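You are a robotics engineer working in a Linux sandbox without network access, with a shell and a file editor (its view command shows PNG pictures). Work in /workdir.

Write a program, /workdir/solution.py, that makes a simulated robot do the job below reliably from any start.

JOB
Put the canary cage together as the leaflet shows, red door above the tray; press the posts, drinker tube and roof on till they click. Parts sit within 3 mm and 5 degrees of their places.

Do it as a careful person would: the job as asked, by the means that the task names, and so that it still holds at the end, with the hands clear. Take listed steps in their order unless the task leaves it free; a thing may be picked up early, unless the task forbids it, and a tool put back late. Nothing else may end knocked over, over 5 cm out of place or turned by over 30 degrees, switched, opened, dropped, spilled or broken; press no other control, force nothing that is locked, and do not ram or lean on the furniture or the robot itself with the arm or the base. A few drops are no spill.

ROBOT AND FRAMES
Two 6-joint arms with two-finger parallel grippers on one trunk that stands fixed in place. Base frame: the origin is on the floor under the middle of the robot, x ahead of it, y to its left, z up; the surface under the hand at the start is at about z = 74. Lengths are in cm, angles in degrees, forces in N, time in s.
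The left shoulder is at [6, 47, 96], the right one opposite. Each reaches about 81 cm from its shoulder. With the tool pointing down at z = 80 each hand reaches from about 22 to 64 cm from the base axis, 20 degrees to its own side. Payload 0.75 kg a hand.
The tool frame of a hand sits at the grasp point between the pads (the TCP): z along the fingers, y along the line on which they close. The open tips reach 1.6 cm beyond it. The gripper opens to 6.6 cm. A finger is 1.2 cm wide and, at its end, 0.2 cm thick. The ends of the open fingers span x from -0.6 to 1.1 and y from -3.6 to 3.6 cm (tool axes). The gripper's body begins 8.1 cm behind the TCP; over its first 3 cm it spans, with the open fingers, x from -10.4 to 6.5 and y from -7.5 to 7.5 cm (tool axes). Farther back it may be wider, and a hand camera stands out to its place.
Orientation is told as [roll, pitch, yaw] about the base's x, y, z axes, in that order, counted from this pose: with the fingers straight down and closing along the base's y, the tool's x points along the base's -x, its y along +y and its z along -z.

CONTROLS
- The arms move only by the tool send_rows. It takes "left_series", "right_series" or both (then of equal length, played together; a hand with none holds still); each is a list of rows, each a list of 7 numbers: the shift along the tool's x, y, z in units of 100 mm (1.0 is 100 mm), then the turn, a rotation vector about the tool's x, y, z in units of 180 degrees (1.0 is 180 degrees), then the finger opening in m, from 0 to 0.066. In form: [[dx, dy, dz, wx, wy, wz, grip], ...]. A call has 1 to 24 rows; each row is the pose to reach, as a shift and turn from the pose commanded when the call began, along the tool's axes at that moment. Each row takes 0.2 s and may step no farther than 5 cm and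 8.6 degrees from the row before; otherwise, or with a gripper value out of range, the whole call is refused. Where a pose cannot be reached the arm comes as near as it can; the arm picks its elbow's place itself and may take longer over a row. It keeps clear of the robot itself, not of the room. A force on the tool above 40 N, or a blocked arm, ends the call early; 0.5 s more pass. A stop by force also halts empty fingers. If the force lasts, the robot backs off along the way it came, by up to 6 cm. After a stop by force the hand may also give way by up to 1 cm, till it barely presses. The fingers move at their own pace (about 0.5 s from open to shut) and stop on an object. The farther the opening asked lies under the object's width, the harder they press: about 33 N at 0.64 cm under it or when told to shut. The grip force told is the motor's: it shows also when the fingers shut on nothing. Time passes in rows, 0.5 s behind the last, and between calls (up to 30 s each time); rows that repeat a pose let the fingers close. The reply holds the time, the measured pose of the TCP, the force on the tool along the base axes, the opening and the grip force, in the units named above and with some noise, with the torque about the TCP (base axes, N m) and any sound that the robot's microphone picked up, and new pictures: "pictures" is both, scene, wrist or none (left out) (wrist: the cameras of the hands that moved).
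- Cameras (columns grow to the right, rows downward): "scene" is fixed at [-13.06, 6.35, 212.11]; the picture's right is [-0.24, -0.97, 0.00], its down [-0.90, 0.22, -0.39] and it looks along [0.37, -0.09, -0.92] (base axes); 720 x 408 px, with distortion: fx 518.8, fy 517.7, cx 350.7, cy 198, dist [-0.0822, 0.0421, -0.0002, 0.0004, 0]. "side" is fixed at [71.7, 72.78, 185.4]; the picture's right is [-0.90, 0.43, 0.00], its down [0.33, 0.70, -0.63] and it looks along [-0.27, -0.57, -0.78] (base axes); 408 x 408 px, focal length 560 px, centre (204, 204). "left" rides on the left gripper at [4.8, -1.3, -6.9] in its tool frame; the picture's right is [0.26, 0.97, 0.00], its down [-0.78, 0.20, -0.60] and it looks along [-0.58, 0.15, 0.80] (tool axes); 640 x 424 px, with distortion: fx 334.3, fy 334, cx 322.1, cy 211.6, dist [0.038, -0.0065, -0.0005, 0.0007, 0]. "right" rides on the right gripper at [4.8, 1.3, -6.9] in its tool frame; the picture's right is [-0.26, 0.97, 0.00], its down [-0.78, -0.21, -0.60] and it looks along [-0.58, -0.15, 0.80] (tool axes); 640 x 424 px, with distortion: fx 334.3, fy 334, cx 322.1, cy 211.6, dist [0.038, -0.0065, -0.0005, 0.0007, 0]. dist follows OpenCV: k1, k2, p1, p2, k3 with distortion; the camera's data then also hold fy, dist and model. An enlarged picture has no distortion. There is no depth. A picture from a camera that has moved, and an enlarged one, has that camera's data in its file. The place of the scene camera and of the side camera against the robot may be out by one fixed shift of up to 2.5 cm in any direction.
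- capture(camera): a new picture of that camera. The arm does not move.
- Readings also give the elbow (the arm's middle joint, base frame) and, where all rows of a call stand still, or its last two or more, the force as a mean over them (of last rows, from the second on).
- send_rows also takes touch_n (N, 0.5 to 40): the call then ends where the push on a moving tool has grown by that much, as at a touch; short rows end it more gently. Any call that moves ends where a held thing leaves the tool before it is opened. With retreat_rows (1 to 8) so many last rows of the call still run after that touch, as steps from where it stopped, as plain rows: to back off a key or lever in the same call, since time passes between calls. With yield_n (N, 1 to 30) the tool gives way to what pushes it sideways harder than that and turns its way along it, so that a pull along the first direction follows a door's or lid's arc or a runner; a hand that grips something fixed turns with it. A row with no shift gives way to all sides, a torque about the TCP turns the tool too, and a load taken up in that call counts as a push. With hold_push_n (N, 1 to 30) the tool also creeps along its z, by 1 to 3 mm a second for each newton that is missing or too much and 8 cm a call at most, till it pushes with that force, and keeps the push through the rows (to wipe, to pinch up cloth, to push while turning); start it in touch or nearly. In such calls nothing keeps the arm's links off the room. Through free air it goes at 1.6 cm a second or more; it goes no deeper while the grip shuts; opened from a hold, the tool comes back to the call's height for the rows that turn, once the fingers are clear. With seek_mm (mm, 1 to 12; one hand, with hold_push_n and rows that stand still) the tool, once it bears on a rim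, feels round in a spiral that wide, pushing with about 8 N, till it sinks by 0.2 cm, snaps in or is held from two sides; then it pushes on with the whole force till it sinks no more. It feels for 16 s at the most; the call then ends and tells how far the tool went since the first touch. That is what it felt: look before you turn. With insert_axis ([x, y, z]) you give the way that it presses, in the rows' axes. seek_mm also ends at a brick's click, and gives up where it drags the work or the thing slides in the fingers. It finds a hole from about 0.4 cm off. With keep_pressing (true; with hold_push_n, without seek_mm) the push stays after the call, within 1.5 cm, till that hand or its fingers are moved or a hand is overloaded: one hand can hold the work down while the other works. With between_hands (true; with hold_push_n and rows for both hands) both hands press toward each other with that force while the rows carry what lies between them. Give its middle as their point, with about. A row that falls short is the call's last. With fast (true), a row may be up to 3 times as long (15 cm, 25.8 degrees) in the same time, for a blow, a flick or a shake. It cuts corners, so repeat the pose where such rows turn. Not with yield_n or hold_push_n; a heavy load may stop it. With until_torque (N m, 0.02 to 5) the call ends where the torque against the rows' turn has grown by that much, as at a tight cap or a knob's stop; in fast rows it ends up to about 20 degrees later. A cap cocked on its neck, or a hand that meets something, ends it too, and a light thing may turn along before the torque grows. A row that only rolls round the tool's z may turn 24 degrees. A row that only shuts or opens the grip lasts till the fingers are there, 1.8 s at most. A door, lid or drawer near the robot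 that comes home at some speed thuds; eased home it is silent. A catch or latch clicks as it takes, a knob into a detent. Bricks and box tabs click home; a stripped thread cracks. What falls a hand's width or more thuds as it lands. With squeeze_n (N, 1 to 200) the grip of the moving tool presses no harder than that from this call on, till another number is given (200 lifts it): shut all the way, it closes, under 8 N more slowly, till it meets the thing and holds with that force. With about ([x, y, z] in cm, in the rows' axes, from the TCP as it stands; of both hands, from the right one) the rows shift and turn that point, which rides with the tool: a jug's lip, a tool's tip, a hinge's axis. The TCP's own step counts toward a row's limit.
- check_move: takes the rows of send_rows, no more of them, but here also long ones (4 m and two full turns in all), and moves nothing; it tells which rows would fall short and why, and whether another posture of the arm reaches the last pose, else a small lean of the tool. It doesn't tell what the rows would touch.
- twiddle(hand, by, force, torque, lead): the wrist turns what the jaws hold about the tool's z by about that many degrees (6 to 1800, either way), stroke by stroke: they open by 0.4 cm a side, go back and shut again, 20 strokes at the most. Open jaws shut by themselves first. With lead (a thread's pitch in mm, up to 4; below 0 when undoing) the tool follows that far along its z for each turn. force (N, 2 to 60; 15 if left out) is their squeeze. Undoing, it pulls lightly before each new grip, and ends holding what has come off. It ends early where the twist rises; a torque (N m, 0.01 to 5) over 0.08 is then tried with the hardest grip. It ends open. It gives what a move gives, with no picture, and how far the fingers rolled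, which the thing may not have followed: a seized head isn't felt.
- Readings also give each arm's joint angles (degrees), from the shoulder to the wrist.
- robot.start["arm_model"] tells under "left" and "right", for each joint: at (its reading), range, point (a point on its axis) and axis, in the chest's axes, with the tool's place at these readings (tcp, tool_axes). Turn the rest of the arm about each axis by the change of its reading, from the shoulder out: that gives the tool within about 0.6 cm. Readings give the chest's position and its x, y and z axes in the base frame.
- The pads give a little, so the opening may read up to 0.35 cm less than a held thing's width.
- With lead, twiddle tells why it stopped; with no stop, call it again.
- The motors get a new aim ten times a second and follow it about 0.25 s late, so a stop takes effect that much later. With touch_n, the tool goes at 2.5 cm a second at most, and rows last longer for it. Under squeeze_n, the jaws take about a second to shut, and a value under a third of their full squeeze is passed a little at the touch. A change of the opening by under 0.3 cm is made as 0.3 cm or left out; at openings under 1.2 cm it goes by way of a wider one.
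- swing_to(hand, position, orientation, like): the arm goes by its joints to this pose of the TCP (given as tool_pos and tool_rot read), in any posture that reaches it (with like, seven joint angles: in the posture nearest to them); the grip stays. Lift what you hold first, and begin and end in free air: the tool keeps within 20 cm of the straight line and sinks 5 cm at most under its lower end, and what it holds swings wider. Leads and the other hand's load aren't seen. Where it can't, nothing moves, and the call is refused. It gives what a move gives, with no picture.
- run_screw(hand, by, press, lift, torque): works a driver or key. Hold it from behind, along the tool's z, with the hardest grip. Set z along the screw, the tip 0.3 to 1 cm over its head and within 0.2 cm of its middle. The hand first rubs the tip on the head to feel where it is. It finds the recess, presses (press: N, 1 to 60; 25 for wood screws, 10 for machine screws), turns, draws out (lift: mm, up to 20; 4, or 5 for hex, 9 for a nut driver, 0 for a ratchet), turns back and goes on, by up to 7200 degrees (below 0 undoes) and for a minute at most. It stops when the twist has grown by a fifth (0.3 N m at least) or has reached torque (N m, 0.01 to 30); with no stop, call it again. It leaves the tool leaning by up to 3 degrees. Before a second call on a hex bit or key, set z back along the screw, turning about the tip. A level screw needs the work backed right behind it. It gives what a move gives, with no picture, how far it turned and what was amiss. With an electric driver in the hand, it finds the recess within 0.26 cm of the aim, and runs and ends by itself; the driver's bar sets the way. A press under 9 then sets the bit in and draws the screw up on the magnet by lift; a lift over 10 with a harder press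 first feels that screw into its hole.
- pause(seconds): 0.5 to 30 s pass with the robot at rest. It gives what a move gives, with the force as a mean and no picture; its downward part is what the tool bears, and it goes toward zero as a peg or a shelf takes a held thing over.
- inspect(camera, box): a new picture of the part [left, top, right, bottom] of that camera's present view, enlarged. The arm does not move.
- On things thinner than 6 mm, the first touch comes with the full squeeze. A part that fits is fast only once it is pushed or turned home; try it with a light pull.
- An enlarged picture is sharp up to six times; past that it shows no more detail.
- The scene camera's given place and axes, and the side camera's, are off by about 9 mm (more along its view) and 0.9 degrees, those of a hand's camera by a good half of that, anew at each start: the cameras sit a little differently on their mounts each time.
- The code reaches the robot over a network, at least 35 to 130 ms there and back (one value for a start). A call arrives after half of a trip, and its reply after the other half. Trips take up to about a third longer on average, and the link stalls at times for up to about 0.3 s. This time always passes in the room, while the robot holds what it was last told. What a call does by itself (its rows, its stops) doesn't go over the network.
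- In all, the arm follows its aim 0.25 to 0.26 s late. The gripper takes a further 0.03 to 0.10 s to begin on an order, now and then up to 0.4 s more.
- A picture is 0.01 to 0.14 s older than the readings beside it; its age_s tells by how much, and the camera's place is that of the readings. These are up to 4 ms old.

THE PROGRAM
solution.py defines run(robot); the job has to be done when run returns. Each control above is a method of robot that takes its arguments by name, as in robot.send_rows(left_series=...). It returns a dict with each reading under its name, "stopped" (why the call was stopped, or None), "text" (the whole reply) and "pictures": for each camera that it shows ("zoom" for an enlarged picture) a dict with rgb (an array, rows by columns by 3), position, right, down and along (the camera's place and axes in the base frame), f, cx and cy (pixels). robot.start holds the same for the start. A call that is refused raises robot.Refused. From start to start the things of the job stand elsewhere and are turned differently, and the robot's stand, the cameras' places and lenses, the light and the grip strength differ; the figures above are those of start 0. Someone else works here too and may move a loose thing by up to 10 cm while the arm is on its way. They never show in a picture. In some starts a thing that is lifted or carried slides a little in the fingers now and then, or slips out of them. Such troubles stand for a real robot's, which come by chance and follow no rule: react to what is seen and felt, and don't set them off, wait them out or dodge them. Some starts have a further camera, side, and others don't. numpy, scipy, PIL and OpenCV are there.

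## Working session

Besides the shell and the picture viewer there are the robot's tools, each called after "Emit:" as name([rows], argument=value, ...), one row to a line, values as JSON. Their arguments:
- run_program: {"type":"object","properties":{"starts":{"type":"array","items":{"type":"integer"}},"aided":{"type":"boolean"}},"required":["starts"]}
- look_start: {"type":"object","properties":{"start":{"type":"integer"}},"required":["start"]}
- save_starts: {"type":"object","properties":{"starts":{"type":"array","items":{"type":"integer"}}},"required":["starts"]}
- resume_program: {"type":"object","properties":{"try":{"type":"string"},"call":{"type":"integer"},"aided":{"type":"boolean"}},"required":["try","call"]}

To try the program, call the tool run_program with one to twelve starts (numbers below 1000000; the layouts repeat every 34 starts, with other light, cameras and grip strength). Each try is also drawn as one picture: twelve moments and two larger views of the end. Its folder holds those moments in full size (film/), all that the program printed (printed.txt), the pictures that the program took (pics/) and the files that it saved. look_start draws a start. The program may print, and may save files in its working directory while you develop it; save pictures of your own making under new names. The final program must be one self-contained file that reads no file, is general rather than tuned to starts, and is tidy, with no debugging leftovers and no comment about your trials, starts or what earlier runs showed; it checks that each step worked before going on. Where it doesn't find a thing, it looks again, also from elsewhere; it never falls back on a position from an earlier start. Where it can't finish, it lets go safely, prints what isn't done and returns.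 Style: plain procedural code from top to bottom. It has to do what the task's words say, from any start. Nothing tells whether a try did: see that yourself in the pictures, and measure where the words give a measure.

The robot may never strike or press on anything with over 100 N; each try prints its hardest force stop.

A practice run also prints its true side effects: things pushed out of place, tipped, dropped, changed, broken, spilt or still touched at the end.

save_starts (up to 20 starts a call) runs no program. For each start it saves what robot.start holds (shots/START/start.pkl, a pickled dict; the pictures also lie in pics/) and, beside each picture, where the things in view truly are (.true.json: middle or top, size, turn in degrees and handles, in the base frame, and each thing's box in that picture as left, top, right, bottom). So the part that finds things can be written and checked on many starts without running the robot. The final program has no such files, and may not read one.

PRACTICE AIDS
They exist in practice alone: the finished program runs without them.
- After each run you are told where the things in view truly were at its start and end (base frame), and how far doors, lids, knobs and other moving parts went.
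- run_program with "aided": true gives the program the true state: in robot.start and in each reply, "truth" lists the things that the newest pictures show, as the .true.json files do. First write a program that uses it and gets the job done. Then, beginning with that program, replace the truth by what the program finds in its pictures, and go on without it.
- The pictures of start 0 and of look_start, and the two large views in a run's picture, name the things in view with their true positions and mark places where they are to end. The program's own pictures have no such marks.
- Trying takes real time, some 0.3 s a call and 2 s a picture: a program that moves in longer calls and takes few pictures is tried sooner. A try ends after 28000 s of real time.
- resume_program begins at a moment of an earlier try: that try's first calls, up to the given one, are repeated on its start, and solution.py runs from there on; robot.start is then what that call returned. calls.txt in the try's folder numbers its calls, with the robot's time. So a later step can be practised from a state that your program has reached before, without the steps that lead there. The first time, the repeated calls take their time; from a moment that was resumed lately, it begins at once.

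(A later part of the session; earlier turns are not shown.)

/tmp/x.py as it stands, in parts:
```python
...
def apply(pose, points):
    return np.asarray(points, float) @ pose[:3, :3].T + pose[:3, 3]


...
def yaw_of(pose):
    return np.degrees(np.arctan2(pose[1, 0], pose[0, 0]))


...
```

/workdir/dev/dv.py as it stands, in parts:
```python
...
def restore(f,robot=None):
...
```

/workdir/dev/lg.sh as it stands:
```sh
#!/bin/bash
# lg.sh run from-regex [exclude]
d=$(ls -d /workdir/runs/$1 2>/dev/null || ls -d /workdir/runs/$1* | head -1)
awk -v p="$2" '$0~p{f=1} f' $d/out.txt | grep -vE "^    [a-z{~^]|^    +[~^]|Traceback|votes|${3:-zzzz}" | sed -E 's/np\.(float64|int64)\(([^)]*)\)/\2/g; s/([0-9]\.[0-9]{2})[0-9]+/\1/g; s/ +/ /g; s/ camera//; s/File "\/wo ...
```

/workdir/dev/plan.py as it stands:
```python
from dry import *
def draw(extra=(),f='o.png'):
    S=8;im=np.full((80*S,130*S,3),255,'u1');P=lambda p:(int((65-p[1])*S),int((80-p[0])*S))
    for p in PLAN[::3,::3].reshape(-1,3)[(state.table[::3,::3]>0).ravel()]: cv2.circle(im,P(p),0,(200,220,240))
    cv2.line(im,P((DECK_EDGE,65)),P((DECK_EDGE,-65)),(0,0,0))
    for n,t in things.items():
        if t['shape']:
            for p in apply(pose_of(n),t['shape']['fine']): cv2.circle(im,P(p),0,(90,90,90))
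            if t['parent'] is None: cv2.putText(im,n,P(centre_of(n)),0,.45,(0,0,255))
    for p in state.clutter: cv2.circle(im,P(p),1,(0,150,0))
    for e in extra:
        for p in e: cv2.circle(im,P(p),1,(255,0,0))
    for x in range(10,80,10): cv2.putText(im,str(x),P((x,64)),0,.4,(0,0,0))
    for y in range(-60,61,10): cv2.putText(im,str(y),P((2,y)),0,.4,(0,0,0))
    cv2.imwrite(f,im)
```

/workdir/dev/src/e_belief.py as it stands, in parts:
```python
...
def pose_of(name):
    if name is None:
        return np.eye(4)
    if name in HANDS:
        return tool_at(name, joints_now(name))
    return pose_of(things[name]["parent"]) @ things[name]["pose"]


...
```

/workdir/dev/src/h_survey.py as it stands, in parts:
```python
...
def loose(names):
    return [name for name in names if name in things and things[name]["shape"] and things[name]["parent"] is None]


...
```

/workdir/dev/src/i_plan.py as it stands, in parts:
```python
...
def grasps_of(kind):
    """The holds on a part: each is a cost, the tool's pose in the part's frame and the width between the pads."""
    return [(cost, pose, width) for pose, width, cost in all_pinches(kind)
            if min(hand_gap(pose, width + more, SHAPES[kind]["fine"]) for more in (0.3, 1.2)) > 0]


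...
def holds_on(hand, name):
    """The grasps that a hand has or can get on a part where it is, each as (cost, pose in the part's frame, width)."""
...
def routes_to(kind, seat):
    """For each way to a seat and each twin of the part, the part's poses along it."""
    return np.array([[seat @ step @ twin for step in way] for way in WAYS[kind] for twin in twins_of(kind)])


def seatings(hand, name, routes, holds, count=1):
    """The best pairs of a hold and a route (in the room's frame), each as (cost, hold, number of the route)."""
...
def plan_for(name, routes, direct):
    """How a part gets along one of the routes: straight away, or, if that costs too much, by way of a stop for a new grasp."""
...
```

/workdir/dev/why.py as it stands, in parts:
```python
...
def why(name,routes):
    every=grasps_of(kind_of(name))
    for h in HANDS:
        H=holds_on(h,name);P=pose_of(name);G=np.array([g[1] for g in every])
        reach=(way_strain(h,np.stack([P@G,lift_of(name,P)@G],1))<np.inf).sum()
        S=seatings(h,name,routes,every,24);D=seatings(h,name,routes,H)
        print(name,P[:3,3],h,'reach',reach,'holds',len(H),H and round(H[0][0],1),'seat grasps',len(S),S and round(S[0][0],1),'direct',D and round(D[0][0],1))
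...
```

```bash
cd /workdir/dev; cat src/k_sites.py
```

```text
# ---------------------------------------------------------------- where the cage is built

SMALL = ("cuttlebone", "foot", "tube", "feeder 1", "feeder 2")
FLOOR_PLAN = surface_points([box((-11.4, 11.4), (-7.4, 7.4), (0, 1), GREEN)], 1.5)
ROOM_FOR = {"grille": FLOOR_PLAN, "tray": np.vstack([FLOOR_PLAN, surface_points([box((-9, 9), (-24.5, -7.4), (0, 1), GREEN)], 1.5)])}


def plan_of(name):
    """A thing, with all that is on it, as seen from above."""
    return cKDTree(np.vstack([apply(pose_of(kin), things[kin]["shape"]["cloud"]) for kin in family_of(name) if things[kin]["shape"]])[:, :2])


def on_table(points):
    return state.table[tuple(cells_of(points).T)].min() > 0.5


def movable():
    """The small parts on the table that a hand can get at."""
    return [name for name in loose(SMALL) if any(holds_on(hand, name) for hand in HANDS)]


def site_for_cage():
    """The pose, door towards the robot, at which both arms reach best and least has to be moved out of the way."""
    options, small = [], movable()
    clouds = {name: plan_of(name) for name in loose(things) if name not in ("base", "grille", "tray")}
    for x, y, yaw in itertools.product(range(32, 43, 2), range(-6, 7, 2), (-100, -90, -80)):
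        pose = shift(x, y, TABLE) @ turn("z", yaw)
        floor = apply(pose, FLOOR_PLAN)
        cost = ((x - 35) / 3.5) ** 2 + ((y + 1) / 4) ** 2 + ((yaw + 90) / 15) ** 2 + 100 * (not on_table(floor))
        for name, cloud in clouds.items():
            near = cloud.query(floor[:, :2])[0].min()
            if name in small:
                cost += (2.5 if name == "cuttlebone" else 0.7) * (near < 7)
            else:
                cost += 3 * max((3 if name == "post rack" else 2.5) - near, 0) ** 2
        options.append((cost, len(options), pose))
    return min(options)[2]


def pushes(base, spots):
    """Ways for shut fingers to push along the base's y axis, with their leading corner passing through some spots."""
    tools = [turn("z", aside) @ turn("x", tilt) @ DOWN @ turn("z", spin) @ shift(-0.14, 0, -1.6)
             for aside in (-30, 0, 30) for tilt in (0, 20, 30, 40, 60) for spin in (0, 90, 180, 270)]
    tips = [point for point in hand_shape(0.0)["corners"] if point[2] > 1]
    return np.array([[base @ shift(*spot) @ shift(y=-apply(tool, tips)[:, 1].max()) @ tool for spot in spots] for tool in tools])


def tray_pushes(base, out):
    return pushes(base, [(0, -11 - out, 4.5), (0, -11 - out, 0.9), (0, -9.1, 0.9)])


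def best_push(name, ways):
    """The cost, the hand and the way of the best push on a part."""
    best = np.inf, None, None
    for hand in HANDS:
        costs, room = way_strain(hand, ways), {**close_room(hand, ways[0, 1, :3, 3], name), "tight": 0}
        for k in np.argsort(costs):
            if costs[k] < best[0] and (cost := costs[k] + way_cost(hand, ways[k], 0.0, room)) < best[0]:
                best = cost, hand, ways[k]
    return best


def seating_cost(name, holds):
    """What it costs at the least to bring a part to its seat with one of the holds that each hand has on it."""
    routes = pose_of("base") @ routes_to(name, SEATS[name][0])
    return min([np.inf] + [found[0] for hand in HANDS for found in seatings(hand, name, routes, holds[hand])])


def cost_at(pose, name, holds):
    """What it would cost to put the grille or the tray in, with the base at a pose."""
    things["base"]["pose"] = pose
    cost = best_push(name, tray_pushes(pose, 8.2))[0] if name == "tray" else 0
    direct = seating_cost(name, holds) if cost < np.inf else 0
    return cost + (direct if direct < 7 else min(direct, 7 + seating_cost(name, dict.fromkeys(HANDS, grasps_of(name)))))


def site_for(name):
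    """The pose of the base at which the grille or the tray goes in with least ado, if possible with room to spare."""
    now, small, holds = pose_of("base"), movable(), {hand: holds_on(hand, name) for hand in HANDS}
    options = []
    for pose in [now] + [shift(x, y, TABLE) @ turn("z", yaw) for x, y, yaw in
                         itertools.product(range(30, 49, 3), range(-18, 13, 3), range(120, 271, 15))]:
        cost = 0 if pose is now else 2 + gap(now, pose)[0] / 20 + gap(now, pose)[1] / 200 + abs(wrap(yaw_of(pose) + 90)) / 200
        if name == "tray":
            cost += min(way_strain(hand, tray_pushes(pose, 8.2)).min() for hand in HANDS)
        if (name != "tray" or on_table(apply(pose, [(0, -13, 0)]))) and (pose is now or on_table(apply(pose, FLOOR_PLAN))):
            options.append((cost, len(options), pose))
    clouds = {other: plan_of(other) for other in loose(things) if other != "base"}
    best, kept = (np.inf, None), {other: thing.copy() for other, thing in things.items()}
    for cost, _, pose in sorted(options):
        if cost > best[0] - 0.5:
            break
        floor, near = ({other: cloud.query(apply(pose, points)[:, :2])[0].min() for other, cloud in clouds.items()}
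                       for points in (FLOOR_PLAN, ROOM_FOR[name]))
        if pose is not now and floor.get(name, 9) < 1.5 or any(near[other] < 1.5 for other in clouds if other not in (name, *small)):
            continue
        for other in small:
            if near[other] < 3:
                cost += 2.5 if other == "cuttlebone" else 0.5
                forget(other)
        more = cost_at(pose, name, holds)
        if cost + more < best[0] and pose is not now:
            more = min(cost_at(shift(-1) @ pose, name, holds), more + 6)
        best = min(best, (cost + more, pose), key=lambda option: option[0])
        for other, thing in kept.items():
            things[other].update(thing)
    log("site cost", name, best[0])
    if best[1] is None:
        raise Trouble(f"there is no room to put the {name} in")
    return best[1]


def make_room(points, wide):
    """Sets aside the small parts that stand near some points."""
    for name in movable():
        if plan_of(name).query(points[:, :2])[0].min() < wide:
            fetch(name, None)


def move_base(site, within):
    if np.greater(gap(site, pose_of("base")), (within, 4 * within)).any():
        hand, _ = fetch("base", routes_to("base", site), None)
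        put_down(hand, "base", site)


# ---------------------------------------------------------------- bringing the panels within reach

def rack_along(pivot, angle):
    """The poses through which the panel rack goes as it swings about a point on its long axis."""
    steps = np.linspace(0, angle, int(abs(angle) / 4) + 2)
    return np.array([pose_of("panel rack") @ shift(pivot) @ turn("z", step) @ shift(-pivot) for step in steps])


def rack_handle(pivot, angle):
    """The best hold by which to swing the rack: (cost, hand, the end panel farther from the pivot, grasp, width)."""
    name = "end panel 1" if pivot > 0 else "end panel 2"
    way = rack_along(pivot, angle) @ things[name]["pose"]
    options = [(cost + way_strain(hand, way @ grasp), hand, name, grasp, width) for hand in HANDS
               if things[name]["parent"] == "panel rack" for cost, grasp, width in holds_on(hand, name)]
    return min(options, key=lambda option: option[0], default=(np.inf,))


def swing_rack(pivot, angle):
    """Drags the rack round by an end panel, which stays in its slot."""
    rack, floor = things["panel rack"], np.vstack([apply(pose, SHAPES["panel rack"]["cloud"]) for pose in rack_along(pivot, angle)])
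    state.keep_free = np.vstack([state.keep_free, floor])
    make_room(floor, 1.5)
    for _ in range(4):
        cost, *handle = rack_handle(pivot, angle)
        if cost < np.inf and take_hold(*handle):
            break
    else:
        raise Trouble("the panel rack can't be moved")
    hand, name = handle[:2]
    way, tool = rack_along(pivot, angle), inv(pose_of("panel rack")) @ pose_of(hand)
    put_thing(name, "panel rack", tool @ things[name]["pose"], spread((0.8, 0.05, 0.04), (2, 0.2, 0.3)))
    arms[hand]["holds"] = None
    follow(hand, list(np.linspace(*solve_joints(hand, way[:2] @ tool), 3)[1:]) + list(solve_joints(hand, way[2:] @ tool)), False)
    rack["pose"] = way[-1]
    loosen("panel rack", (0.8, 0.6, 0), (0, 0, 4))
    let_go(hand, name)
    measure(["panel rack", *left_in("panel rack")], "base", [centre_of(name), centre_of("panel rack")], 17, 0.25, [hand])


def bring_rack_near(name):
    """Swings the rack, no farther than it takes, if a panel in it is out of easy reach."""
    rack = things["panel rack"]
    others = [plan_of(other) for other in loose(things) if other != "panel rack" and other not in SMALL]
    now, best = rack["pose"], (np.inf, 0, 0)
    for pivot, angle in [(0, 0)] + [(s * pivot, s * angle) for angle in range(8, 45, 6) for pivot in (10, 7, 14) for s in (1, -1)]:
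        cost = (1.5 + abs(angle) / 12 + abs(abs(pivot) - 10) / 6) * bool(angle)
        if cost < best[0]:
            rack["pose"] = goal = rack_along(pivot, angle)[-1]
            cost += seating_cost(name, {hand: holds_on(hand, name) for hand in HANDS})
            rack["pose"] = now
            if angle and cost < best[0]:
                near = min(cloud.query(apply(goal, SHAPES["panel rack"]["cloud"])[:, :2])[0].min() for cloud in others)
                cost += 3 * max(2 - near, 0) + 0.3 * rack_handle(pivot, angle)[0]
            best = min(best, (cost, pivot, angle))
    log("rack", best)
    if best[2]:
        state.rack_home = state.rack_home or (now, best[1])
        swing_rack(*best[1:])


def put_rack_back():
    """Swings the rack back to about where it stood."""
    for part in (0.9, 0.65, 0.45) if state.rack_home else ():
        home, pivot = state.rack_home
        angle = part * wrap(yaw_of(home) - yaw_of(pose_of("panel rack")))
        log("rack back", gap(home, pose_of("panel rack")))
        if np.greater(gap(home, pose_of("panel rack")), (3.2, 20)).any() and rack_handle(pivot, angle)[0] < 3:
            swing_rack(pivot, angle)
```

```bash
cd /workdir/runs; for d in 03[012]_* 02[5-9]_*; do [ -f $d/out.txt ] && echo "$d: $(awk '/checkpoint s1 /{printf "| "} /checkpoint s2 /{printf "| "} /checkpoint s3 /{exit} /votes base/{printf "%s ",$4}' $d/out.txt | cut -c1-150)"; done | grep -v ": $" | head -50
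```

```text
031_start1: 353 786 970 1144 | | 
031_start12: 80 487 498 605 825 1157 | | 
031_start13: 117 455 600 694 971 1148 | | 
031_start18: 327 801 866 1253 | | 
031_start22: 261 708 1041 | | 
031_start27: -5 -22 379 690 799 1241 | | 
031_start3: 206 571 588 695 1208 | 
031_start30: 85 598 921 1109 | | 
031_start32: -104 597 926 1164 | | 
031_start7: 297 353 841 1266 | | 
031_start8: 151 415 518 403 472 964 1401 | | 
031_start9: 345 537 1037 | | 
032_start1: 352 800 997 1158 | | 11 -6 8 -90 15 -7 -8 23 -17 16 13 
032_start10: 275 306 714 1080 | | 
032_start11: 168 274 773 1249 | | 
032_start14: 266 748 816 844 1125 | | 
032_start16: 229 645 776 1124 | | 
032_start17: 323 821 908 1163 | | 
032_start19: 326 775 1074 | | 
032_start22: 259 700 1011 | | 
032_start27: -6 -61 432 755 828 1249 | | 
032_start3: 206 586 608 723 1183 | | 
032_start30: 84 581 890 1077 | | 
032_start8: 155 509 623 483 555 1038 | | 
026_start0: [163.89 [586.85 [601.73 [701.46 [1215.64 | 
026_start1: [337.68 [763.05 [953.61 [1119.03 | 
026_start2: [100.82 [558.09 [607.72 [846.87 [1287.19 | | 
026_start4: [ [175.86 [600.92 [976.12 [1322.81 | 
026_start5: [322.94 [317.5 [820.57 [1214.87 | | 
026_start6: [291.38 [752.05 [940.73 [1240.8 | | 
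027_start0: [162.42 [591.59 [590.99 [679.39 [1197.11 | | 
027_start1: [335.92 [773.39 [973.06 [1121.95 | | 
027_start13: [119.61 [445.11 [598.02 [706.9 [1001.16 | | 
027_start15: [20.66 [293.25 [423.07 [719.13 [1025. | | 
027_start18: [325.63 [525.23 [1014.45 | | 
027_start22: [259.42 [739.36 [1073.7 [261.28 [666.62 [922.51 [957.92 [1211.77 | | 
027_start25: [236.4 [419.69 [842.76 [1269.16 | | 
027_start27: [0. [ [367.73 [687.89 [764.55 [1173.51 | | 
027_start30: [86.48 [564.22 [887.03 [1035.84 | | 
027_start31: [359.27 [800.45 [987.63 [1182.09 | | 
027_start32: [97. [593.03 [939.93 [1081.42 | | 
027_start4: [ [199.96 [634.12 [1002.14 | | 
```

```bash
cd /workdir/dev; ./lg.sh 032_start3 "STEP 18" "sight|measure|settle" | head -50; echo; ./lg.sh 032_start10 "STEP 5" "sight|settle" | head -80
```

```text
1021.2 STEP 18 feeder
1021.2 plan feeder 1 {'cost': inf}
1021.2 == checkpoint trouble cpu 324
feeder: the arms can't bring the feeder to its place; trying again
1046.2 spot scene feeder 1 [0.84]
1046.2 plan feeder 1 {'cost': 3.01, 'hand': 'left', 'hold': 0.5, 'stop': array([26., 28., 74.]), 'new hold': 0.4}
1057.3 grip left feeder 1 width 4.28 of 4.40 off [-0.08 -0.05 0.09 0.14 0.03 0.04]
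1058.5 plan feeder 1 {'cost': 2.56, 'hand': 'left', 'hold': 0.0, 'stop': array([26., 28., 74.]), 'new hold': 0.4}
1069.2 plan feeder 1 {'cost': inf}
1069.2 == checkpoint trouble cpu 335
feeder: the arms can't bring the feeder to its place; trying again
1089.4 spot scene feeder 1 [0.77]
1089.4 plan feeder 1 {'cost': 2.92, 'hand': 'left', 'hold': 0.5, 'stop': array([26., 28., 74.]), 'new hold': 0.4}
1103.5 grip left feeder 1 width 4.28 of 4.40 off [-0.12 -0.04 0.03 0.07 -0.2 -0.26]
1104.7 plan feeder 1 {'cost': 2.52, 'hand': 'left', 'hold': 0.0, 'stop': array([26., 28., 74.]), 'new hold': 0.4}
1111.3 plan feeder 1 {'cost': inf}
1111.3 == checkpoint trouble cpu 347
feeder: the arms can't bring the feeder to its place; trying again
1128.0 spot scene feeder 1 [0.79]
1128.0 plan feeder 1 {'cost': 2.92, 'hand': 'left', 'hold': 0.5, 'stop': array([26., 28., 74.]), 'new hold': 0.4}
1139.5 grip left feeder 1 width 4.28 of 4.40 off [0.12 0.06 0.03 0.04 0.11 0.01]
1140.7 plan feeder 1 {'cost': 2.53, 'hand': 'left', 'hold': 0.0, 'stop': array([26., 28., 74.]), 'new hold': 0.4}
1147.8 plan feeder 1 {'cost': inf}
1147.8 == checkpoint trouble cpu 360
feeder: the arms can't bring the feeder to its place; trying again
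1167.9 spot scene feeder 1 [0.87]
1167.9 plan feeder 1 {'cost': 2.92, 'hand': 'left', 'hold': 0.5, 'stop': array([26., 28., 74.]), 'new hold': 0.4}
1180.1 grip left feeder 1 width 4.28 of 4.40 off [-0.01 0.02 -0.09 -0.12 0.01 -0.22]
1181.3 plan feeder 1 {'cost': 2.53, 'hand': 'left', 'hold': 0.0, 'stop': array([26., 28., 74.]), 'new hold': 0.4}
1188.0 plan feeder 1 {'cost': inf}
1188.0 == checkpoint trouble cpu 372
 dv.py", line 143, in dev_run
 m_run.py", line 139, in do_step
 m_run.py", line 135, in do_step
 m_run.py", line 69, in fit_next
 l_seat.py", line 265, in fit
 j_hands.py", line 143, in fetch
dv.OutOfReach: the arms can't bring the feeder to its place

 379.2 STEP 5 post
 379.2 plan post 2 {'cost': 0.54, 'hand': 'right', 'hold': 0.5, 'route': 2}
 391.8 measure post 2 doubt 0.15 {'post 2': []}
 395.6 grip right post 2 width 1.68 of 1.80 off [ 0.03 -0.14 0. 0.1 -0.09 -0.36]
 396.9 plan post 2 {'cost': 0.0, 'hand': 'right', 'hold': 0.0, 'route': 2}
 396.9 == checkpoint held post 2 cpu 151
 396.9 FORCED DROP post 2
 424.1 measure post 2 doubt 0.05 {'post 2': [True, True, True], 'base': [True, True, True]}
 425.6 lead [0. 0. 2.1] miss [-0.19 0.17 0.6 ] force [2.4 0.3 5.6] width 1.68 ERR [-0.03 0.15 2.66] tilt 1
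 431.5 lead [0. 0. 0.8] miss [-0.7 0.3 1.73] force [-2.3 -5.6 16.9] width 1.68 ERR [-0.31 0.28 2.58] tilt 1
 432.3 lead [0. 0. 2.6] miss [-0.01 0.06 -0.02] force [ 5.1 6.8 -0.4] width 1.68 ERR [ 0.01 -0.03 2.63] tilt 1
 442.7 measure post 2 doubt 0.05 {'post 2': [True, True], 'base': [True, True]}
 443.8 lead [0. 0. 2.1] miss [-0. 0.05 0.39] force [-3. -5.9 10.2] width 1.68 ERR [0.1 0.07 2.55] tilt 0
 449.6 lead [0. 0. 0.8] miss [-0.5 0.24 1.66] force [-4.5 -6.8 19. ] width 1.68 ERR [-0.16 0.18 2.51] tilt 0
 450.4 lead [0. 0. 2.6] miss [ 0.12 -0.02 -0.11] force [5. 6.3 0.1] width 1.68 ERR [ 0.16 -0.04 2.54] tilt 0
 464.0 measure post 2 doubt 0.05 {'post 2': [True, True], 'base': [True, True]}
 465.3 lead [0. 0. 2.1] miss [ 0. -0.06 0.31] force [-4.3 -6.4 13.1] width 1.68 ERR [0.09 0.01 2.47] tilt 0
 471.0 lead [0. 0. 0.8] miss [-0.54 0.25 1.6 ] force [-5.1 -8.1 20.3] width 1.68 ERR [-0.3 0.13 2.45] tilt 0
 471.8 lead [0. 0. 2.6] miss [ 0.21 -0.02 -0.17] force [4.3 7.1 1. ] width 1.68 ERR [0.16 0. 2.49] tilt 0
 482.6 measure post 2 doubt 0.05 {'post 2': [True, True], 'base': [True, True]}
 483.8 lead [0. 0. 2.1] miss [0.02 0.03 0.24] force [-5.6 -7.3 13.5] width 1.68 ERR [0.07 0.03 2.4 ] tilt 0
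 488.1 lead [0. 0. 0.8] miss [-0.54 0.3 1.5 ] force [-5.6 -8.9 19.6] width 1.68 ERR [-0.31 0.3 2.36] tilt 0
 488.9 lead [0. 0. 2.6] miss [-0.12 0.12 -0.25] force [4.8 5.6 1.3] width 1.68 ERR [-0.1 0.15 2.41] tilt 0
 489.8 == checkpoint trouble cpu 171
post: the post does not go in; trying again
 493.0 plan post 2 {'cost': 0.0, 'hand': 'right', 'hold': 0.0, 'route': 1}
 493.0 == checkpoint held post 2 cpu 171
 499.5 right stopped: ['stops so far: 1, the hardest at 57 N', 'stopped in row 21 (right hand): the force on the tool passed its limit at 57 N (the readings are from afte
 501.1 == checkpoint trouble cpu 172
post: the right arm was stopped on its way; trying again
 501.1 wider base: share 0.00 -> 0.00 d2 0
 501.1 wider base: share 0.00 -> 0.00 d2 0
 505.4 wider base: share 0.00 -> 0.00 d2 0
 505.4 spot scene base [0.15, 0.0, 0.01, 0.01]
 515.5 spot left base []
 517.3 spot left base []
 519.3 spot left base []
 521.9 spot left base []
 525.3 spot left base []
 528.5 spot left base []
 532.4 spot left base []
 537.2 spot left base []
 542.4 spot left base []
 547.6 left stopped: ['stops so far: 2, the hardest at 57 N', 'stopped in row 20 (left hand): the force on the tool passed its limit at 52 N (the readings are from after 
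 547.6 == checkpoint trouble cpu 184
post: the left arm was stopped on its way; trying again
 559.2 spot scene base [0.14, 0.01, 0.01]
 566.2 spot left base []
 567.8 spot left base []
 570.0 spot left base []
 572.5 spot left base []
 576.0 spot left base []
 579.2 spot left base []
 583.2 spot left base []
 588.0 spot left base []
 592.9 spot left base []
 597.9 left stopped: ['stops so far: 3, the hardest at 59 N', 'stopped in row 20 (left hand): the force on the tool passed its limit at 59 N (the readings are from after 
 597.9 == checkpoint trouble cpu 192
post: the left arm was stopped on its way; trying again
 609.4 spot scene base [0.12, 0.01, 0.01]
 616.8 spot left base []
 618.5 spot left base []
 620.4 spot left base []
 622.9 spot left base []
 626.4 spot left base []
 629.7 spot left base []
 633.6 spot left base []
 638.4 spot left base []
 643.4 spot left base []
 648.5 left stopped: ['stops so far: 4, the hardest at 59 N', 'stopped in row 20 (left hand): the force on the tool passed its limit at 57 N (the readings are from after 
 648.5 == checkpoint trouble cpu 200
 dv.py", line 143, in dev_run
 m_run.py", line 139, in do_step
 m_run.py", line 130, in do_step
 m_run.py", line 86, in check_table
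 h_survey.py", line 236, in find
 f_motion.py", line 240, in run_path
dv.Trouble: the left arm was stopped on its way
```

```bash
cd /workdir/dev; cat why.py; cat > t1.py <<'E'
from plan import *
import glob
restore(sorted(glob.glob('../runs/032_start3/cp/*_s18.pkl'))[0])
print(pose_of('base')[:3,3],yaw_of(pose_of('base')))
for n in loose(things): print(n,pose_of(n)[:3,3],round(yaw_of(pose_of(n))))
draw()
from why import why
for seat in SEATS['feeder']:
    routes=pose_of('base')@routes_to('feeder',seat)
    print('seat',routes[0,-1,:3,3])
    for h in HANDS:
        print(h,[(round(c,1)) for c,_,_ in seatings(h,'feeder 1',routes,grasps_of('feeder'),5)])
E
python t1.py
```

```text
"why.py state kind: what the planner has for a kind"
from dry import *
def why(name,routes):
    every=grasps_of(kind_of(name))
    for h in HANDS:
        H=holds_on(h,name);P=pose_of(name);G=np.array([g[1] for g in every])
        reach=(way_strain(h,np.stack([P@G,lift_of(name,P)@G],1))<np.inf).sum()
        S=seatings(h,name,routes,every,24);D=seatings(h,name,routes,H)
        print(name,P[:3,3],h,'reach',reach,'holds',len(H),H and round(H[0][0],1),'seat grasps',len(S),S and round(S[0][0],1),'direct',D and round(D[0][0],1))
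if __name__=='__main__':
    restore(sys.argv[1]);state.robot=Fake();kind=sys.argv[2]
    taken=[things[n]['pose'][:3,3] for n in things if kind_of(n)==kind and things[n]['parent']=='base']
    for seat in SEATS[kind]:
        if any(norm(seat[:3,3]-p)<3 for p in taken): continue
        print('seat',(pose_of('base')@seat)[:3,3])
        for n in things:
            if kind_of(n)==kind and things[n]['parent']!='base': why(n,pose_of('base')@routes_to(kind,seat))
[33.75 -1.78 74.  ] -90.36325471286231
base [33.75 -1.78 74.  ] -90
roof [ 49.94 -34.83  73.99] 73
post rack [55.14 -6.83 74.01] -7
panel rack [51.82 23.96 74.02] -66
feeder 1 [28.08 30.04 73.98] -128
feeder 2 [ 24.07 -56.29  73.99] -97
perch rack [ 33.93 -31.93  74.02] -2
tube [35.74 31.62 75.38] -140
seat [33.82  9.67 79.91]
left [np.float64(0.8), np.float64(0.8), np.float64(0.8), np.float64(0.9), np.float64(0.9)]
right []
seat [ 33.67 -13.23  79.89]
left []
right [np.float64(0.8), np.float64(0.8), np.float64(0.8), np.float64(0.9), np.float64(0.9)]
```

View /workdir/dev/o.png

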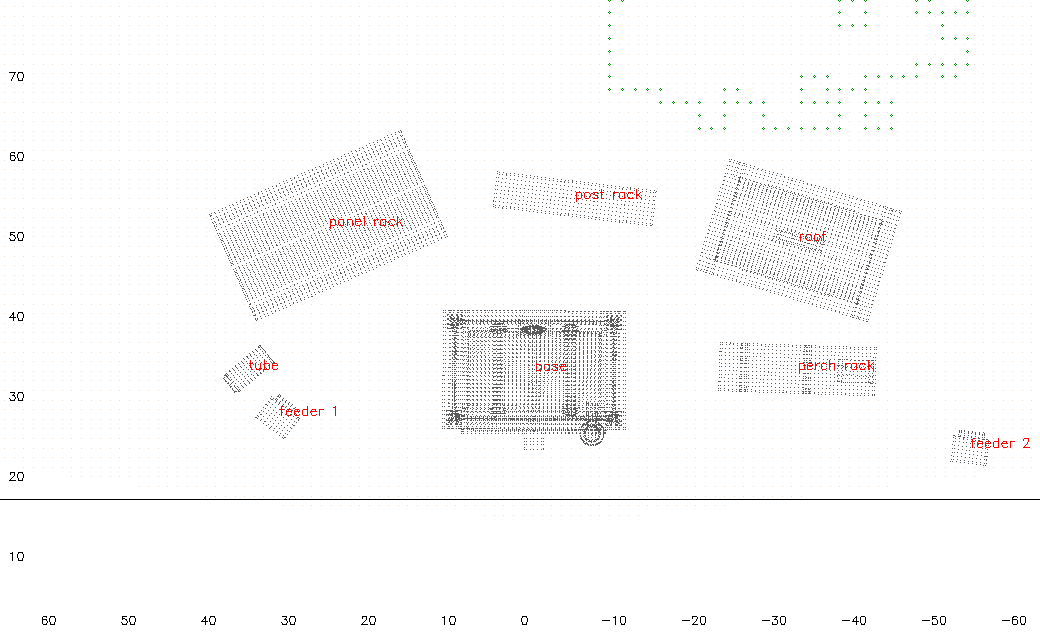

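```bash
cd /workdir/dev; cat > t1.py <<'E'
from plan import *
import glob
restore(sorted(glob.glob('../runs/032_start3/cp/*_s18.pkl'))[0])
from why import why
seat=SEATS['feeder'][1]
routes=pose_of('base')@routes_to('feeder',seat)
why('feeder 2',routes)
H=holds_on('right','feeder 2')
for c,p,w in H[:12]: print(round(c,1),w,p[:3,3],p[:3,2],(pose_of('feeder 2')@p)[:3,2])
print(plan_for('feeder 2',routes,9))
print(plan_for('feeder 2',None,9))
print(apply(pose_of('feeder 2'),SHAPES['feeder']['corners']).min(0))
E
python t1.py; grep -n "feeder" ../runs/032_start3/out.txt | grep -E "plan|grip" | cut -c1-150 | head
```

```text
feeder 2 [ 24.07 -56.29  73.99] left reach 0 holds 0 [] seat grasps 0 [] direct []
feeder 2 [ 24.07 -56.29  73.99] right reach 70 holds 43 0.5 seat grasps 24 0.8 direct []
0.5 4.4 [ 0.   -0.18  2.25] [-0.   -0.26 -0.97] [-0.26  0.03 -0.97]
0.5 4.4 [ 0.   -0.18  3.25] [-0.   -0.26 -0.97] [-0.26  0.03 -0.97]
0.6 4.4 [ 0.   -0.12  3.18] [-0.   -0.5  -0.87] [-0.5   0.06 -0.87]
0.6 4.4 [ 0.   -0.08  3.11] [-0.   -0.71 -0.71] [-0.7   0.08 -0.71]
0.6 4.4 [ 0.   -0.12  2.18] [-0.   -0.5  -0.87] [-0.5   0.06 -0.87]
0.7 4.4 [ 0.   -0.02  2.83] [-0.   -0.26 -0.97] [-0.26  0.03 -0.97]
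0.8 4.4 [0.   0.18 2.7 ] [-0.   -0.5  -0.87] [-0.5   0.06 -0.87]
0.8 4.4 [ 0.   -0.02  3.83] [-0.   -0.26 -0.97] [-0.26  0.03 -0.97]
0.9 4.4 [0.   0.18 3.7 ] [-0.   -0.5  -0.87] [-0.5   0.06 -0.87]
0.9 4.4 [0.   0.34 3.53] [-0.   -0.71 -0.71] [-0.7   0.08 -0.71]
1.9 4.4 [ 0.   -0.25  3.9 ] [ 0.  0. -1.] [ 0. -0. -1.]
2.0 0.25 [-2.07 -0.02  4.13] [-0.   -0.26 -0.97] [-0.26  0.03 -0.97]
{'cost': np.float64(3.5010128540129872), 'hand': 'right', 'hold': (np.float64(0.5096885143784082), array([[-0.  , -1.  , -0.  ,  0.  ],
       [-0.97,  0.  , -0.26, -0.18],
       [ 0.26,  0.  , -0.97,  2.25],
       [ 0.  ,  0.  ,  0.  ,  1.  ]]), np.float64(4.4)), 'stop': array([[ -1.,  -0.,   0.,  28.],
       [  0.,  -1.,   0., -56.],
       [  0.,   0.,   1.,  74.],
       [  0.,   0.,   0.,   1.]]), 'new hold': (np.float64(0.810772532937716), array([[-0.  , -1.  ,  0.  , -0.  ],
       [-0.87,  0.  ,  0.5 , -0.72],
       [-0.5 ,  0.  , -0.87,  2.85],
       [ 0.  ,  0.  ,  0.  ,  1.  ]]), 4.4)}
{'cost': np.float64(3.126960797461802), 'hand': 'right', 'hold': (np.float64(0.5096885143784082), array([[-0.  , -1.  , -0.  ,  0.  ],
       [-0.97,  0.  , -0.26, -0.18],
       [ 0.26,  0.  , -0.97,  2.25],
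       [ 0.  ,  0.  ,  0.  ,  1.  ]]), np.float64(4.4)), 'stop': array([[ -1.,  -0.,   0.,  28.],
       [  0.,  -1.,   0., -56.],
       [  0.,   0.,   1.,  74.],
       [  0.,   0.,   0.,   1.]]), 'new hold': (0.41, array([[-0.  , -1.  , -0.  ,  0.  ],
       [-0.97,  0.  , -0.26, -0.18],
       [ 0.26,  0.  , -0.97,  2.25],
       [ 0.  ,  0.  ,  0.  ,  1.  ]]), 4.4)}
[ 21.82 -58.62  73.99]
196: 323.1 plan feeder 1 {'cost': np.float64(4.336441455219823), 'hand': 'right', 'hold': 0.6, 'stop': array([34. , -6.6, 77. ]), 'new hold': 0.5}
204: 335.0 grip right feeder 1 width 4.28 of 4.40 off [-0.08  0.07 -0.02 -0.37  0.17  0.06]
207: 336.4 plan feeder 1 {'cost': np.float64(3.3736606501896613), 'hand': 'right', 'hold': 0.0, 'stop': array([34. , -6.6, 77. ]), 'new hold': 0.5}
210: 352.4 plan feeder 1 {'cost': np.float64(0.51), 'hand': 'left', 'hold': 0.5, 'route': np.int64(0)}
219: 370.3 grip left feeder 1 width 4.28 of 4.40 off [ 0.04 -0.04 -0.09  0.03  0.19  0.05]
222: 371.5 plan feeder 1 {'cost': np.float64(0.0), 'hand': 'left', 'hold': 0.0, 'route': np.int64(0)}
722:1021.2 plan feeder 1 {'cost': inf}
732:1046.2 plan feeder 1 {'cost': np.float64(3.010200181958378), 'hand': 'left', 'hold': 0.5, 'stop': array([26., 28., 74.]), 'new hold': 0.4}
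740:1057.3 grip left feeder 1 width 4.28 of 4.40 off [-0.08 -0.05  0.09  0.14  0.03  0.04]
743:1058.5 plan feeder 1 {'cost': np.float64(2.5604798857943485), 'hand': 'left', 'hold': 0.0, 'stop': array([26., 28., 74.]), 'new hold': 0.4}
```

```bash
cd /workdir/dev; ./lg.sh 032_start11 "FORCED" "sight|settle|measure|errors" | head -40; echo ======; ./lg.sh 032_start14 "FORCED" "sight|settle|measure|errors" | head -50; echo =====;  ./lg.sh 032_start16 "plan (cuttlebone|foot)" "sight|settle|measure|errors|lead|post|panel|perch|press|STEP|checkpoint s|wider|rack" | head -60
```

```text
 909.2 FORCED DROP perch 1
 913.5 == checkpoint trouble cpu 279
perch: the perch has slipped out of the fingers; trying again
 930.1 wider perch 1: share 0.26 -> 0.23 d2 2
 935.2 wider perch 1: share 0.48 -> 0.36 d2 14
 940.8 wider perch 1: share 0.18 -> 0.17 d2 5
 947.9 spot scene perch 1 [0.14, 0.2, 0.17, 0.45]
 947.9 plan perch 2 {'cost': 0.85, 'hand': 'right', 'hold': 0.9, 'route': 31}
 967.6 grip right perch 2 width 1.05 of 1.20 off [-0.25 -0.09 0.15 0.23 -0.35 0.06]
 968.9 plan perch 2 {'cost': 0.0, 'hand': 'right', 'hold': 0.0, 'route': 4}
 968.9 == checkpoint held perch 2 cpu 287
 987.5 lead [0. 0. 9.5] miss [ 0.15 0.14 -0.18] force [-0.8 -1.1 0.7] width 1.05 ERR [-0.04 0.07 -0.08] tilt 1
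 990.2 lead [0. 0. 3.5] miss [-0.13 -0.04 0.32] force [1.1 1. 2.4] width 1.05 ERR [ 0.01 0.03 -0.08] tilt 1
 995.5 lead [0. 0. 2.5] miss [-0.05 0.06 -0.31] force [2.4 2.5 1.3] width 1.05 ERR [-0.02 0.05 -0.11] tilt 0
 998.0 lead [0. 0. 0.4] miss [-0.1 0.12 0.29] force [0.8 1.7 2.9] width 1.05 ERR [-0.08 0.11 -0.12] tilt 0
1000.7 seated? perch 2 [True, True] off 0.09 [ 0.06 0.02 0.03 0.3 0.42 -0.02] ERR [-0.12 -0.06 0.03] tilt 30
1000.7 == checkpoint s15 cpu 298
1000.7 STEP 15 perch
1000.7 plan perch 1 {'cost': inf}
1000.7 == checkpoint trouble cpu 299
perch: the arms can't bring the perch to its place; trying again
1025.0 wider perch 1: share 0.19 -> 0.19 d2 2
1030.7 wider perch 1: share 0.18 -> 0.18 d2 4
1033.8 wider perch 1: share 0.23 -> 0.24 d2 1
1037.5 spot scene perch 1 [0.18, 0.13, 0.18, 0.12]
1047.8 spot left perch 1 [0.34]
1051.3 spot left perch 1 [0.03]
1053.9 spot left perch 1 [0.0]
1057.6 spot left perch 1 [0.08]
1060.7 spot left perch 1 [0.12]
1065.1 spot left perch 1 [0.14]
1068.2 spot left perch 1 []
1071.5 spot right perch 1 []
1073.6 spot right perch 1 []
1076.4 spot right perch 1 [0.18]
1079.6 spot right perch 1 []
1079.6 == checkpoint trouble cpu 315
perch: the perch was not found; trying again
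1094.0 wider perch 1: share 0.24 -> 0.22 d2 2
1099.2 wider perch 1: share 0.18 -> 0.18 d2 5
======
=====
 120.6 plan cuttlebone {'cost': 3.02, 'hand': 'right', 'hold': 0.2, 'stop': array([ 36. , -32. , 77.5]), 'new hold': 0.2}
 160.3 grip right cuttlebone width 3.07 of 3.10 off [-0.01 -0.1 0.1 -0.08 -0.04 0.32]
 161.7 plan cuttlebone {'cost': 2.76, 'hand': 'right', 'hold': 0.0, 'stop': array([ 36. , -32. , 77.5]), 'new hold': 0.2}
 168.5 plan foot {'cost': 3.31, 'hand': 'right', 'hold': 0.2, 'stop': array([ 34. , -36.8, 74. ]), 'new hold': 0.2}
 177.8 grip right foot width 2.85 of 3.00 off [ 0.08 -0.02 0.01 -0.01 -0.09 0.07]
 179.0 plan foot {'cost': 3.06, 'hand': 'right', 'hold': 0.0, 'stop': array([ 34. , -36.8, 74. ]), 'new hold': 0.2}
 191.9 plan tray {'cost': 3.02, 'hand': 'left', 'hold': 2.9, 'route': 0}
 203.2 grip left tray width 0.59 of 0.60 off [-0.06 -0.12 0.02 -0.07 -0.23 0.26]
 204.5 plan tray {'cost': 0.06, 'hand': 'left', 'hold': 0.0, 'route': 0}
 204.5 == checkpoint held tray cpu 84
 225.1 tray out 8.20 ERR [ 0.13 0.11 -0. ] tilt 3
 225.1 tray out 8.29 ERR [0.11 0.01 0.01] tilt 3
 246.2 pushed tray [-0.03 -0.38 -0.12] [-6.4 -5.1 2.8]
 248.6 tray out -0.06 ERR [ 0.02 0.08 -0.06] tilt 0
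 259.1 spot scene foot [0.78]
 259.1 plan tube {'cost': 4.89, 'hand': 'left', 'hold': 0.9, 'stop': array([39. , 17.1, 75.4]), 'new hold': 0.6}
 288.3 grip left tube width 2.60 of 2.78 off [ 0.04 -0.02 -0.12 0.11 -0.2 0.04]
 289.5 plan tube {'cost': 4.02, 'hand': 'left', 'hold': 0.0, 'stop': array([39. , 17.1, 75.4]), 'new hold': 0.6}
 317.0 plan base {'cost': 0.35, 'hand': 'right', 'hold': 0.3, 'route': 0}
 329.2 grip right base width 2.17 of 2.20 off [ 0.01 0.03 -0.02 -0.09 0.01 0.02]
 330.4 plan base {'cost': 0.0, 'hand': 'right', 'hold': 0.0, 'route': 0}
 337.9 plan feeder 2 {'cost': 4.25, 'hand': 'right', 'hold': 0.3, 'stop': array([34.1, -6.4, 76.9]), 'new hold': 0.5}
 350.8 grip right feeder 2 width 4.28 of 4.40 off [-0.06 -0.11 -0.04 0.23 0.18 -0.2 ]
 352.0 plan feeder 2 {'cost': 3.90, 'hand': 'right', 'hold': 0.0, 'stop': array([34.1, -6.4, 77. ]), 'new hold': 0.5}
 364.7 plan feeder 2 {'cost': 0.51, 'hand': 'left', 'hold': 0.5, 'route': 0}
 379.0 grip left feeder 2 width 4.28 of 4.40 off [ 0.01 0.07 -0.09 -0.21 -0.11 0.05]
 380.1 plan feeder 2 {'cost': 0.0, 'hand': 'left', 'hold': 0.0, 'route': 0}
 391.1 tray out 0.06 ERR [-0.03 0.03 -0.04] tilt 0
 895.5 plan cuttlebone {'cost': 0.98, 'hand': 'right', 'hold': 0.6, 'route': 0}
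 916.4 spot right cuttlebone [0.91]
 916.4 plan cuttlebone {'cost': inf}
 916.4 == checkpoint trouble cpu 298
cuttlebone: the arms can't bring the cuttlebone to its place; trying again
 933.9 spot scene cuttlebone [0.97]
 933.9 plan cuttlebone {'cost': inf}
 933.9 == checkpoint trouble cpu 301
cuttlebone: the arms can't bring the cuttlebone to its place; trying again
 948.1 spot scene cuttlebone [0.97]
 948.1 plan cuttlebone {'cost': inf}
 948.1 == checkpoint trouble cpu 303
cuttlebone: the arms can't bring the cuttlebone to its place; trying again
 962.7 spot scene cuttlebone [0.96]
 962.7 plan cuttlebone {'cost': inf}
 962.7 == checkpoint trouble cpu 305
cuttlebone: the arms can't bring the cuttlebone to its place; trying again
 977.3 spot scene cuttlebone [0.97]
 977.3 plan cuttlebone {'cost': inf}
 977.3 == checkpoint trouble cpu 307
 dv.py", line 143, in dev_run
 m_run.py", line 139, in do_step
 m_run.py", line 134, in do_step
 j_hands.py", line 143, in fetch
dv.OutOfReach: the arms can't bring the cuttlebone to its place
```

```bash
cd /workdir/dev; grep -n "cuttlebone" ../runs/032_start14/out.txt | grep -vE "sight|measure" | sed -E 's/np\.(float64|int64)\(([^)]*)\)/\2/g; s/([0-9]\.[0-9]{2})[0-9]+/\1/g; s/ +/ /g' | cut -c1-170 | head -30; echo; awk '$1+0>160 && $1+0<192 || $1+0>246 && $1+0<260 || $1+0>895 && $1+0<917' ../runs/032_start16/out.txt | grep -E "cuttle|foot" | sed -E 's/np\.(float64|int64)\(([^)]*)\)/\2/g; s/([0-9]\.[0-9]{2})[0-9]+/\1/g; s/ +/ /g; s/ camera//' | cut -c1-170; grep errors ../runs/032_start16/out.txt | grep -oE "^ *[0-9.]+ errors|(cutt|foot) [^ ]+" | tr '\n' ' '; python pv.py 2>&1 | head -3; cat pv.py | head -20
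```

```text
28: 14.5 spot scene cuttlebone [0.75]
661: 928.2 STEP 16 cuttlebone
670: 928.2 plan cuttlebone {'cost': inf}
672:cuttlebone: the arms can't bring the cuttlebone to its place; trying again
680: 941.6 spot scene cuttlebone [0.74]
682: 941.6 plan cuttlebone {'cost': 2.90, 'hand': 'right', 'hold': 0.4, 'stop': array([ 54. , -10. , 77.5]), 'new hold': 0.3}
683: 949.4 wider cuttlebone: share 0.48 -> 0.69 d2 15
690: 954.8 grip right cuttlebone width 0.91 of 1.00 off [ 0.03 -0.09 -0.06 0.28 0.12 -0.3 ]
692: 956.1 plan cuttlebone {'cost': 2.44, 'hand': 'right', 'hold': 0.0, 'stop': array([ 50. , -12. , 77.5]), 'new hold': 0.2}
693: 975.6 wider cuttlebone: share 0.12 -> 0.21 d2 3
695: 975.6 plan cuttlebone {'cost': 3.25, 'hand': 'right', 'hold': 1.3, 'route': 0}
696: 987.7 wider cuttlebone: share 0.10 -> 0.08 d2 5
698: 989.2 wider cuttlebone: share 0.15 -> 0.27 d2 3
700: 997.2 wider cuttlebone: share 0.13 -> 0.10 d2 0
703: 997.2 spot right cuttlebone [0.84]
705: 997.2 plan cuttlebone {'cost': inf}
707:cuttlebone: the arms can't bring the cuttlebone to its place; trying again
715:1017.6 spot scene cuttlebone [0.92]
717:1017.6 plan cuttlebone {'cost': inf}
719:cuttlebone: the arms can't bring the cuttlebone to its place; trying again
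727:1032.8 spot scene cuttlebone [0.92]
729:1032.8 plan cuttlebone {'cost': inf}
731:cuttlebone: the arms can't bring the cuttlebone to its place; trying again
739:1047.9 spot scene cuttlebone [0.92]
741:1047.9 plan cuttlebone {'cost': inf}
754:dv.OutOfReach: the arms can't bring the cuttlebone to its place

 160.3 grip right cuttlebone width 3.07 of 3.10 off [-0.01 -0.1 0.1 -0.08 -0.04 0.32]
 161.7 sight right cuttlebone: share 0.57 d2 1.4 [-0.02 -0.15 0.08 0.92 0.22 -0.24]
 161.7 plan cuttlebone {'cost': 2.76, 'hand': 'right', 'hold': 0.0, 'stop': array([ 36. , -32. , 77.5]), 'new hold': 0.2}
 168.5 wider cuttlebone: share 0.17 -> 0.13 d2 21
 168.5 sight right cuttlebone: share 0.17 d2 20.7 [-0.43 -2.01 -0.14 -0.52 0.68 1.55]
 168.5 plan foot {'cost': 3.31, 'hand': 'right', 'hold': 0.2, 'stop': array([ 34. , -36.8, 74. ]), 'new hold': 0.2}
 173.5 sight right foot: share 0.66 d2 0.4 [ 0.13 -0.08 0.02 -0.07 -0.08 -0.22]
 175.0 measure foot doubt 0.14 {'foot': []}
 175.0 sight right foot: share 0.68 d2 0.1 [-0.02 -0. -0.02 -0.03 0.01 -0.03]
 177.8 grip right foot width 2.85 of 3.00 off [ 0.08 -0.02 0.01 -0.01 -0.09 0.07]
 179.0 sight right foot: share 0.67 d2 0.3 [0.02 0.06 0.02 0.39 0.07 0.12]
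 179.0 plan foot {'cost': 3.06, 'hand': 'right', 'hold': 0.0, 'stop': array([ 34. , -36.8, 74. ]), 'new hold': 0.2}
 191.9 wider foot: share 0.01 -> 0.07 d2 0
 191.9 sight right foot: share 0.01 d2 0.0 [-0.02 0.05 -0.01 0.01 -0. 0.03]
 248.6 errors base -0.2,0.5,-0.0/1 tray -0.1,0.4,-0.1/1 gril -0.2,0.5,0.0/1 door -0.7,0.5,0.0/1 clip -0.6,0.5,-0.0/1 end -0.8,0.5,0.1/1 end -0.6,0.5,0.0/1 perc 0.1,0.4,-0
 248.6 wider foot: share 0.17 -> 0.40 d2 24
 248.6 sight scene foot: share 0.17 d2 23.7 [ 1.95 -0.52 0.19 0.02 0.02 -1.14]
 248.6 wider foot: share 0.04 -> 0.25 d2 1
 248.6 sight scene foot: share 0.04 d2 1.5 [ 0.51 -0.05 0.01 0. 0.01 0.81]
 259.1 wider foot: share 0.04 -> 0.25 d2 1
 259.1 sight scene foot: share 0.04 d2 1.1 [ 0.44 -0.07 0.02 -0. 0.01 0.29]
 259.1 spot scene foot [0.78]
 259.1 sight scene foot: share 0.78 d2 0.1 [ 0.15 0.04 0.01 -0.07 0.06 0. ]
 895.5 errors base -0.3,0.1,-0.0/0 tray -0.4,0.2,-0.0/0 gril -0.3,0.2,0.0/0 door -0.3,0.0,0.0/0 clip -0.2,0.2,0.0/0 end -0.1,0.1,0.1/1 end -0.4,0.2,0.1/0 perc -0.3,0.2,0.
 895.5 STEP 16 cuttlebone
 895.5 sight scene foot: share 0.89 d2 0.0 [-0.03 -0.01 0. -0.02 0.03 0. ]
 895.5 plan cuttlebone {'cost': 0.98, 'hand': 'right', 'hold': 0.6, 'route': 0}
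 909.2 wider cuttlebone: share 0.11 -> 0.13 d2 1
 909.2 sight right cuttlebone: share 0.11 d2 1.4 [-0.23 -0.41 -0.02 -0.11 0.12 -1.95]
 910.6 wider cuttlebone: share 0.16 -> 0.16 d2 1
 910.6 sight right cuttlebone: share 0.16 d2 0.9 [-0.2 -0.6 -0.01 -0.54 -0.12 6.88]
 910.6 wider cuttlebone: share 0.00 -> 0.00 d2 0
 910.6 sight left cuttlebone: share 0.00 d2 0.0 [-0.07 -0.01 0. 0. -0.01 0.08]
 916.4 wider cuttlebone: share 0.15 -> 0.15 d2 4
 916.4 sight left cuttlebone: share 0.15 d2 3.8 [-0.86 -0.43 0.11 -0.18 0.15 22.78]
 916.4 measure cuttlebone doubt 1.04 {'cuttlebone': [False, False, False]}
 916.4 spot right cuttlebone [0.91]
 916.4 sight right cuttlebone: share 0.90 d2 0.4 [ 0. 0.11 -0. -0.01 0.02 0.09]
 916.4 plan cuttlebone {'cost': inf}
  89.6 errors cutt -0.2,0.3,0.0/-2 foot -0.4,0.3,0.0/0  120.6 errors cutt -0.2,0.3,0.0/-1 foot -0.3,0.3,0.0/0  225.1 errors cutt 0.1,3.5,3.0/-15 foot 2.6,-0.1,0.8/90  248.6 errors cutt 0.1,3.5,3.0/-15 foot 2.6,-0.1,0.8/90  391.1 errors cutt 0.1,3.5,3.0/-15 foot 0.1,0.2,-0.0/1  449.0 errors cutt 0.1,3.5,3.0/-15 foot 0.1,0.2,-0.0/1  498.5 errors cutt 0.1,3.5,3.0/-15 foot 0.1,0.2,-0.0/1  541.1 errors cutt 0.1,3.5,3.0/-15 foot 0.1,0.2,-0.0/1  580.1 errors cutt 0.1,3.5,3.0/-15 foot 0.1,0.2,-0.0/1  619.9 errors cutt 0.1,3.5,3.0/-15 foot 0.1,0.2,-0.0/1  664.2 errors cutt 0.1,3.5,3.0/-15 foot 0.1,0.2,-0.0/1  664.2 errors cutt 0.1,3.5,3.0/-15 foot 0.1,0.2,-0.0/1  742.7 errors cutt 0.1,3.5,3.0/-15 foot 0.2,0.2,-0.0/1  788.6 errors cutt 0.1,3.5,3.0/-15 foot 0.1,0.2,-0.0/1  845.3 errors cutt 0.1,3.5,3.0/-15 foot 0.1,0.2,-0.0/1  895.5 errors cutt 0.1,3.5,3.0/-15 foot 0.1,0.2,-0.0/1 Traceback (most recent call last):
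  File "/workdir/dev/pv.py", line 3, in <module>
    d=glob.glob(f'/workdir/runs/{sys.argv[1]}*')[0];cols,sc=int(sys.argv[2]),float(sys.argv[3]);ims=[]
"pv.py RUN cols scale n1 n2 ...: sheet of a run's own pictures"
import sys,glob,cv2,numpy as np
d=glob.glob(f'/workdir/runs/{sys.argv[1]}*')[0];cols,sc=int(sys.argv[2]),float(sys.argv[3]);ims=[]
for n in sys.argv[4:]:
    f=glob.glob(f'{d}/pics/{int(n):03d}_*.png')[0];im=cv2.resize(cv2.imread(f),(int(680*sc),int(420*sc)),interpolation=cv2.INTER_AREA);cv2.putText(im,n,(3,14),0,.5,(0,0,255),1);ims.append(im)
while len(ims)%cols: ims.append(ims[0]*0)
cv2.imwrite('/workdir/dev/o.png',np.vstack([np.hstack(ims[r:r+cols]) for r in range(0,len(ims),cols)]))
```

```bash
cd /workdir/dev; python ovs.py 032_start16 "cuttlebone|foot" 4 0.5 160-260; cat ovs.py; grep -n "cuttlebone\|perch rack\|def foot\|\"foot\"" src/b_shapes.py
```

```text
10
"ovs.py run pattern [cols] [scale]: overlays of the sights whose log line matches"
import sys,re,glob,cv2,numpy as np
ims=[]
for run in sys.argv[1].split(','):
    d=glob.glob(f'/workdir/runs/{run}*')[0];L=[l for l in open(d+'/out.txt') if ' sight ' in l]
    for k,l in enumerate(L):
        t=float(l.split()[0]);lo,hi=(map(float,sys.argv[5].split('-')) if len(sys.argv)>5 else (0,1e9))
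        if re.search(sys.argv[2],l) and lo<=t<=hi:
            im=cv2.imread(f'{d}/ov/{k+1:03d}.jpg');im=cv2.copyMakeBorder(im,0,424-im.shape[0],0,0,0);w=im.shape[1];im=np.hstack([im[:,w//2-270:w//2+270]]);cv2.putText(im,' '.join(l.split()[:7]).replace('sight','').replace('camera','').replace('share',''),(3,16),0,.6,(0,0,255),2);ims.append(im)
cols=int(sys.argv[3]) if len(sys.argv)>3 else 3;sc=float(sys.argv[4]) if len(sys.argv)>4 else 1
ims=ims[:12];print(len(ims))
while len(ims)%cols: ims.append(0*ims[0])
o=np.vstack([np.hstack(ims[r:r+cols]) for r in range(0,len(ims),cols)]);cv2.imwrite('/workdir/dev/o.png',cv2.resize(o,None,fx=sc,fy=sc,interpolation=cv2.INTER_AREA))
80:def cuttlebone_shape():
87:def foot_shape():
132:          "perch": make_shape([perch_solid()], 0.15), "cuttlebone": cuttlebone_shape(), "foot": foot_shape(),
134:          "panel rack": panel_rack_shape(), "perch rack": make_shape(perch_rack_solids())}
141:    "perch rack": {"perch 1": shift(-1.8, 0, 1.8), "perch 2": shift(1.8, 0, 1.8)}}
```

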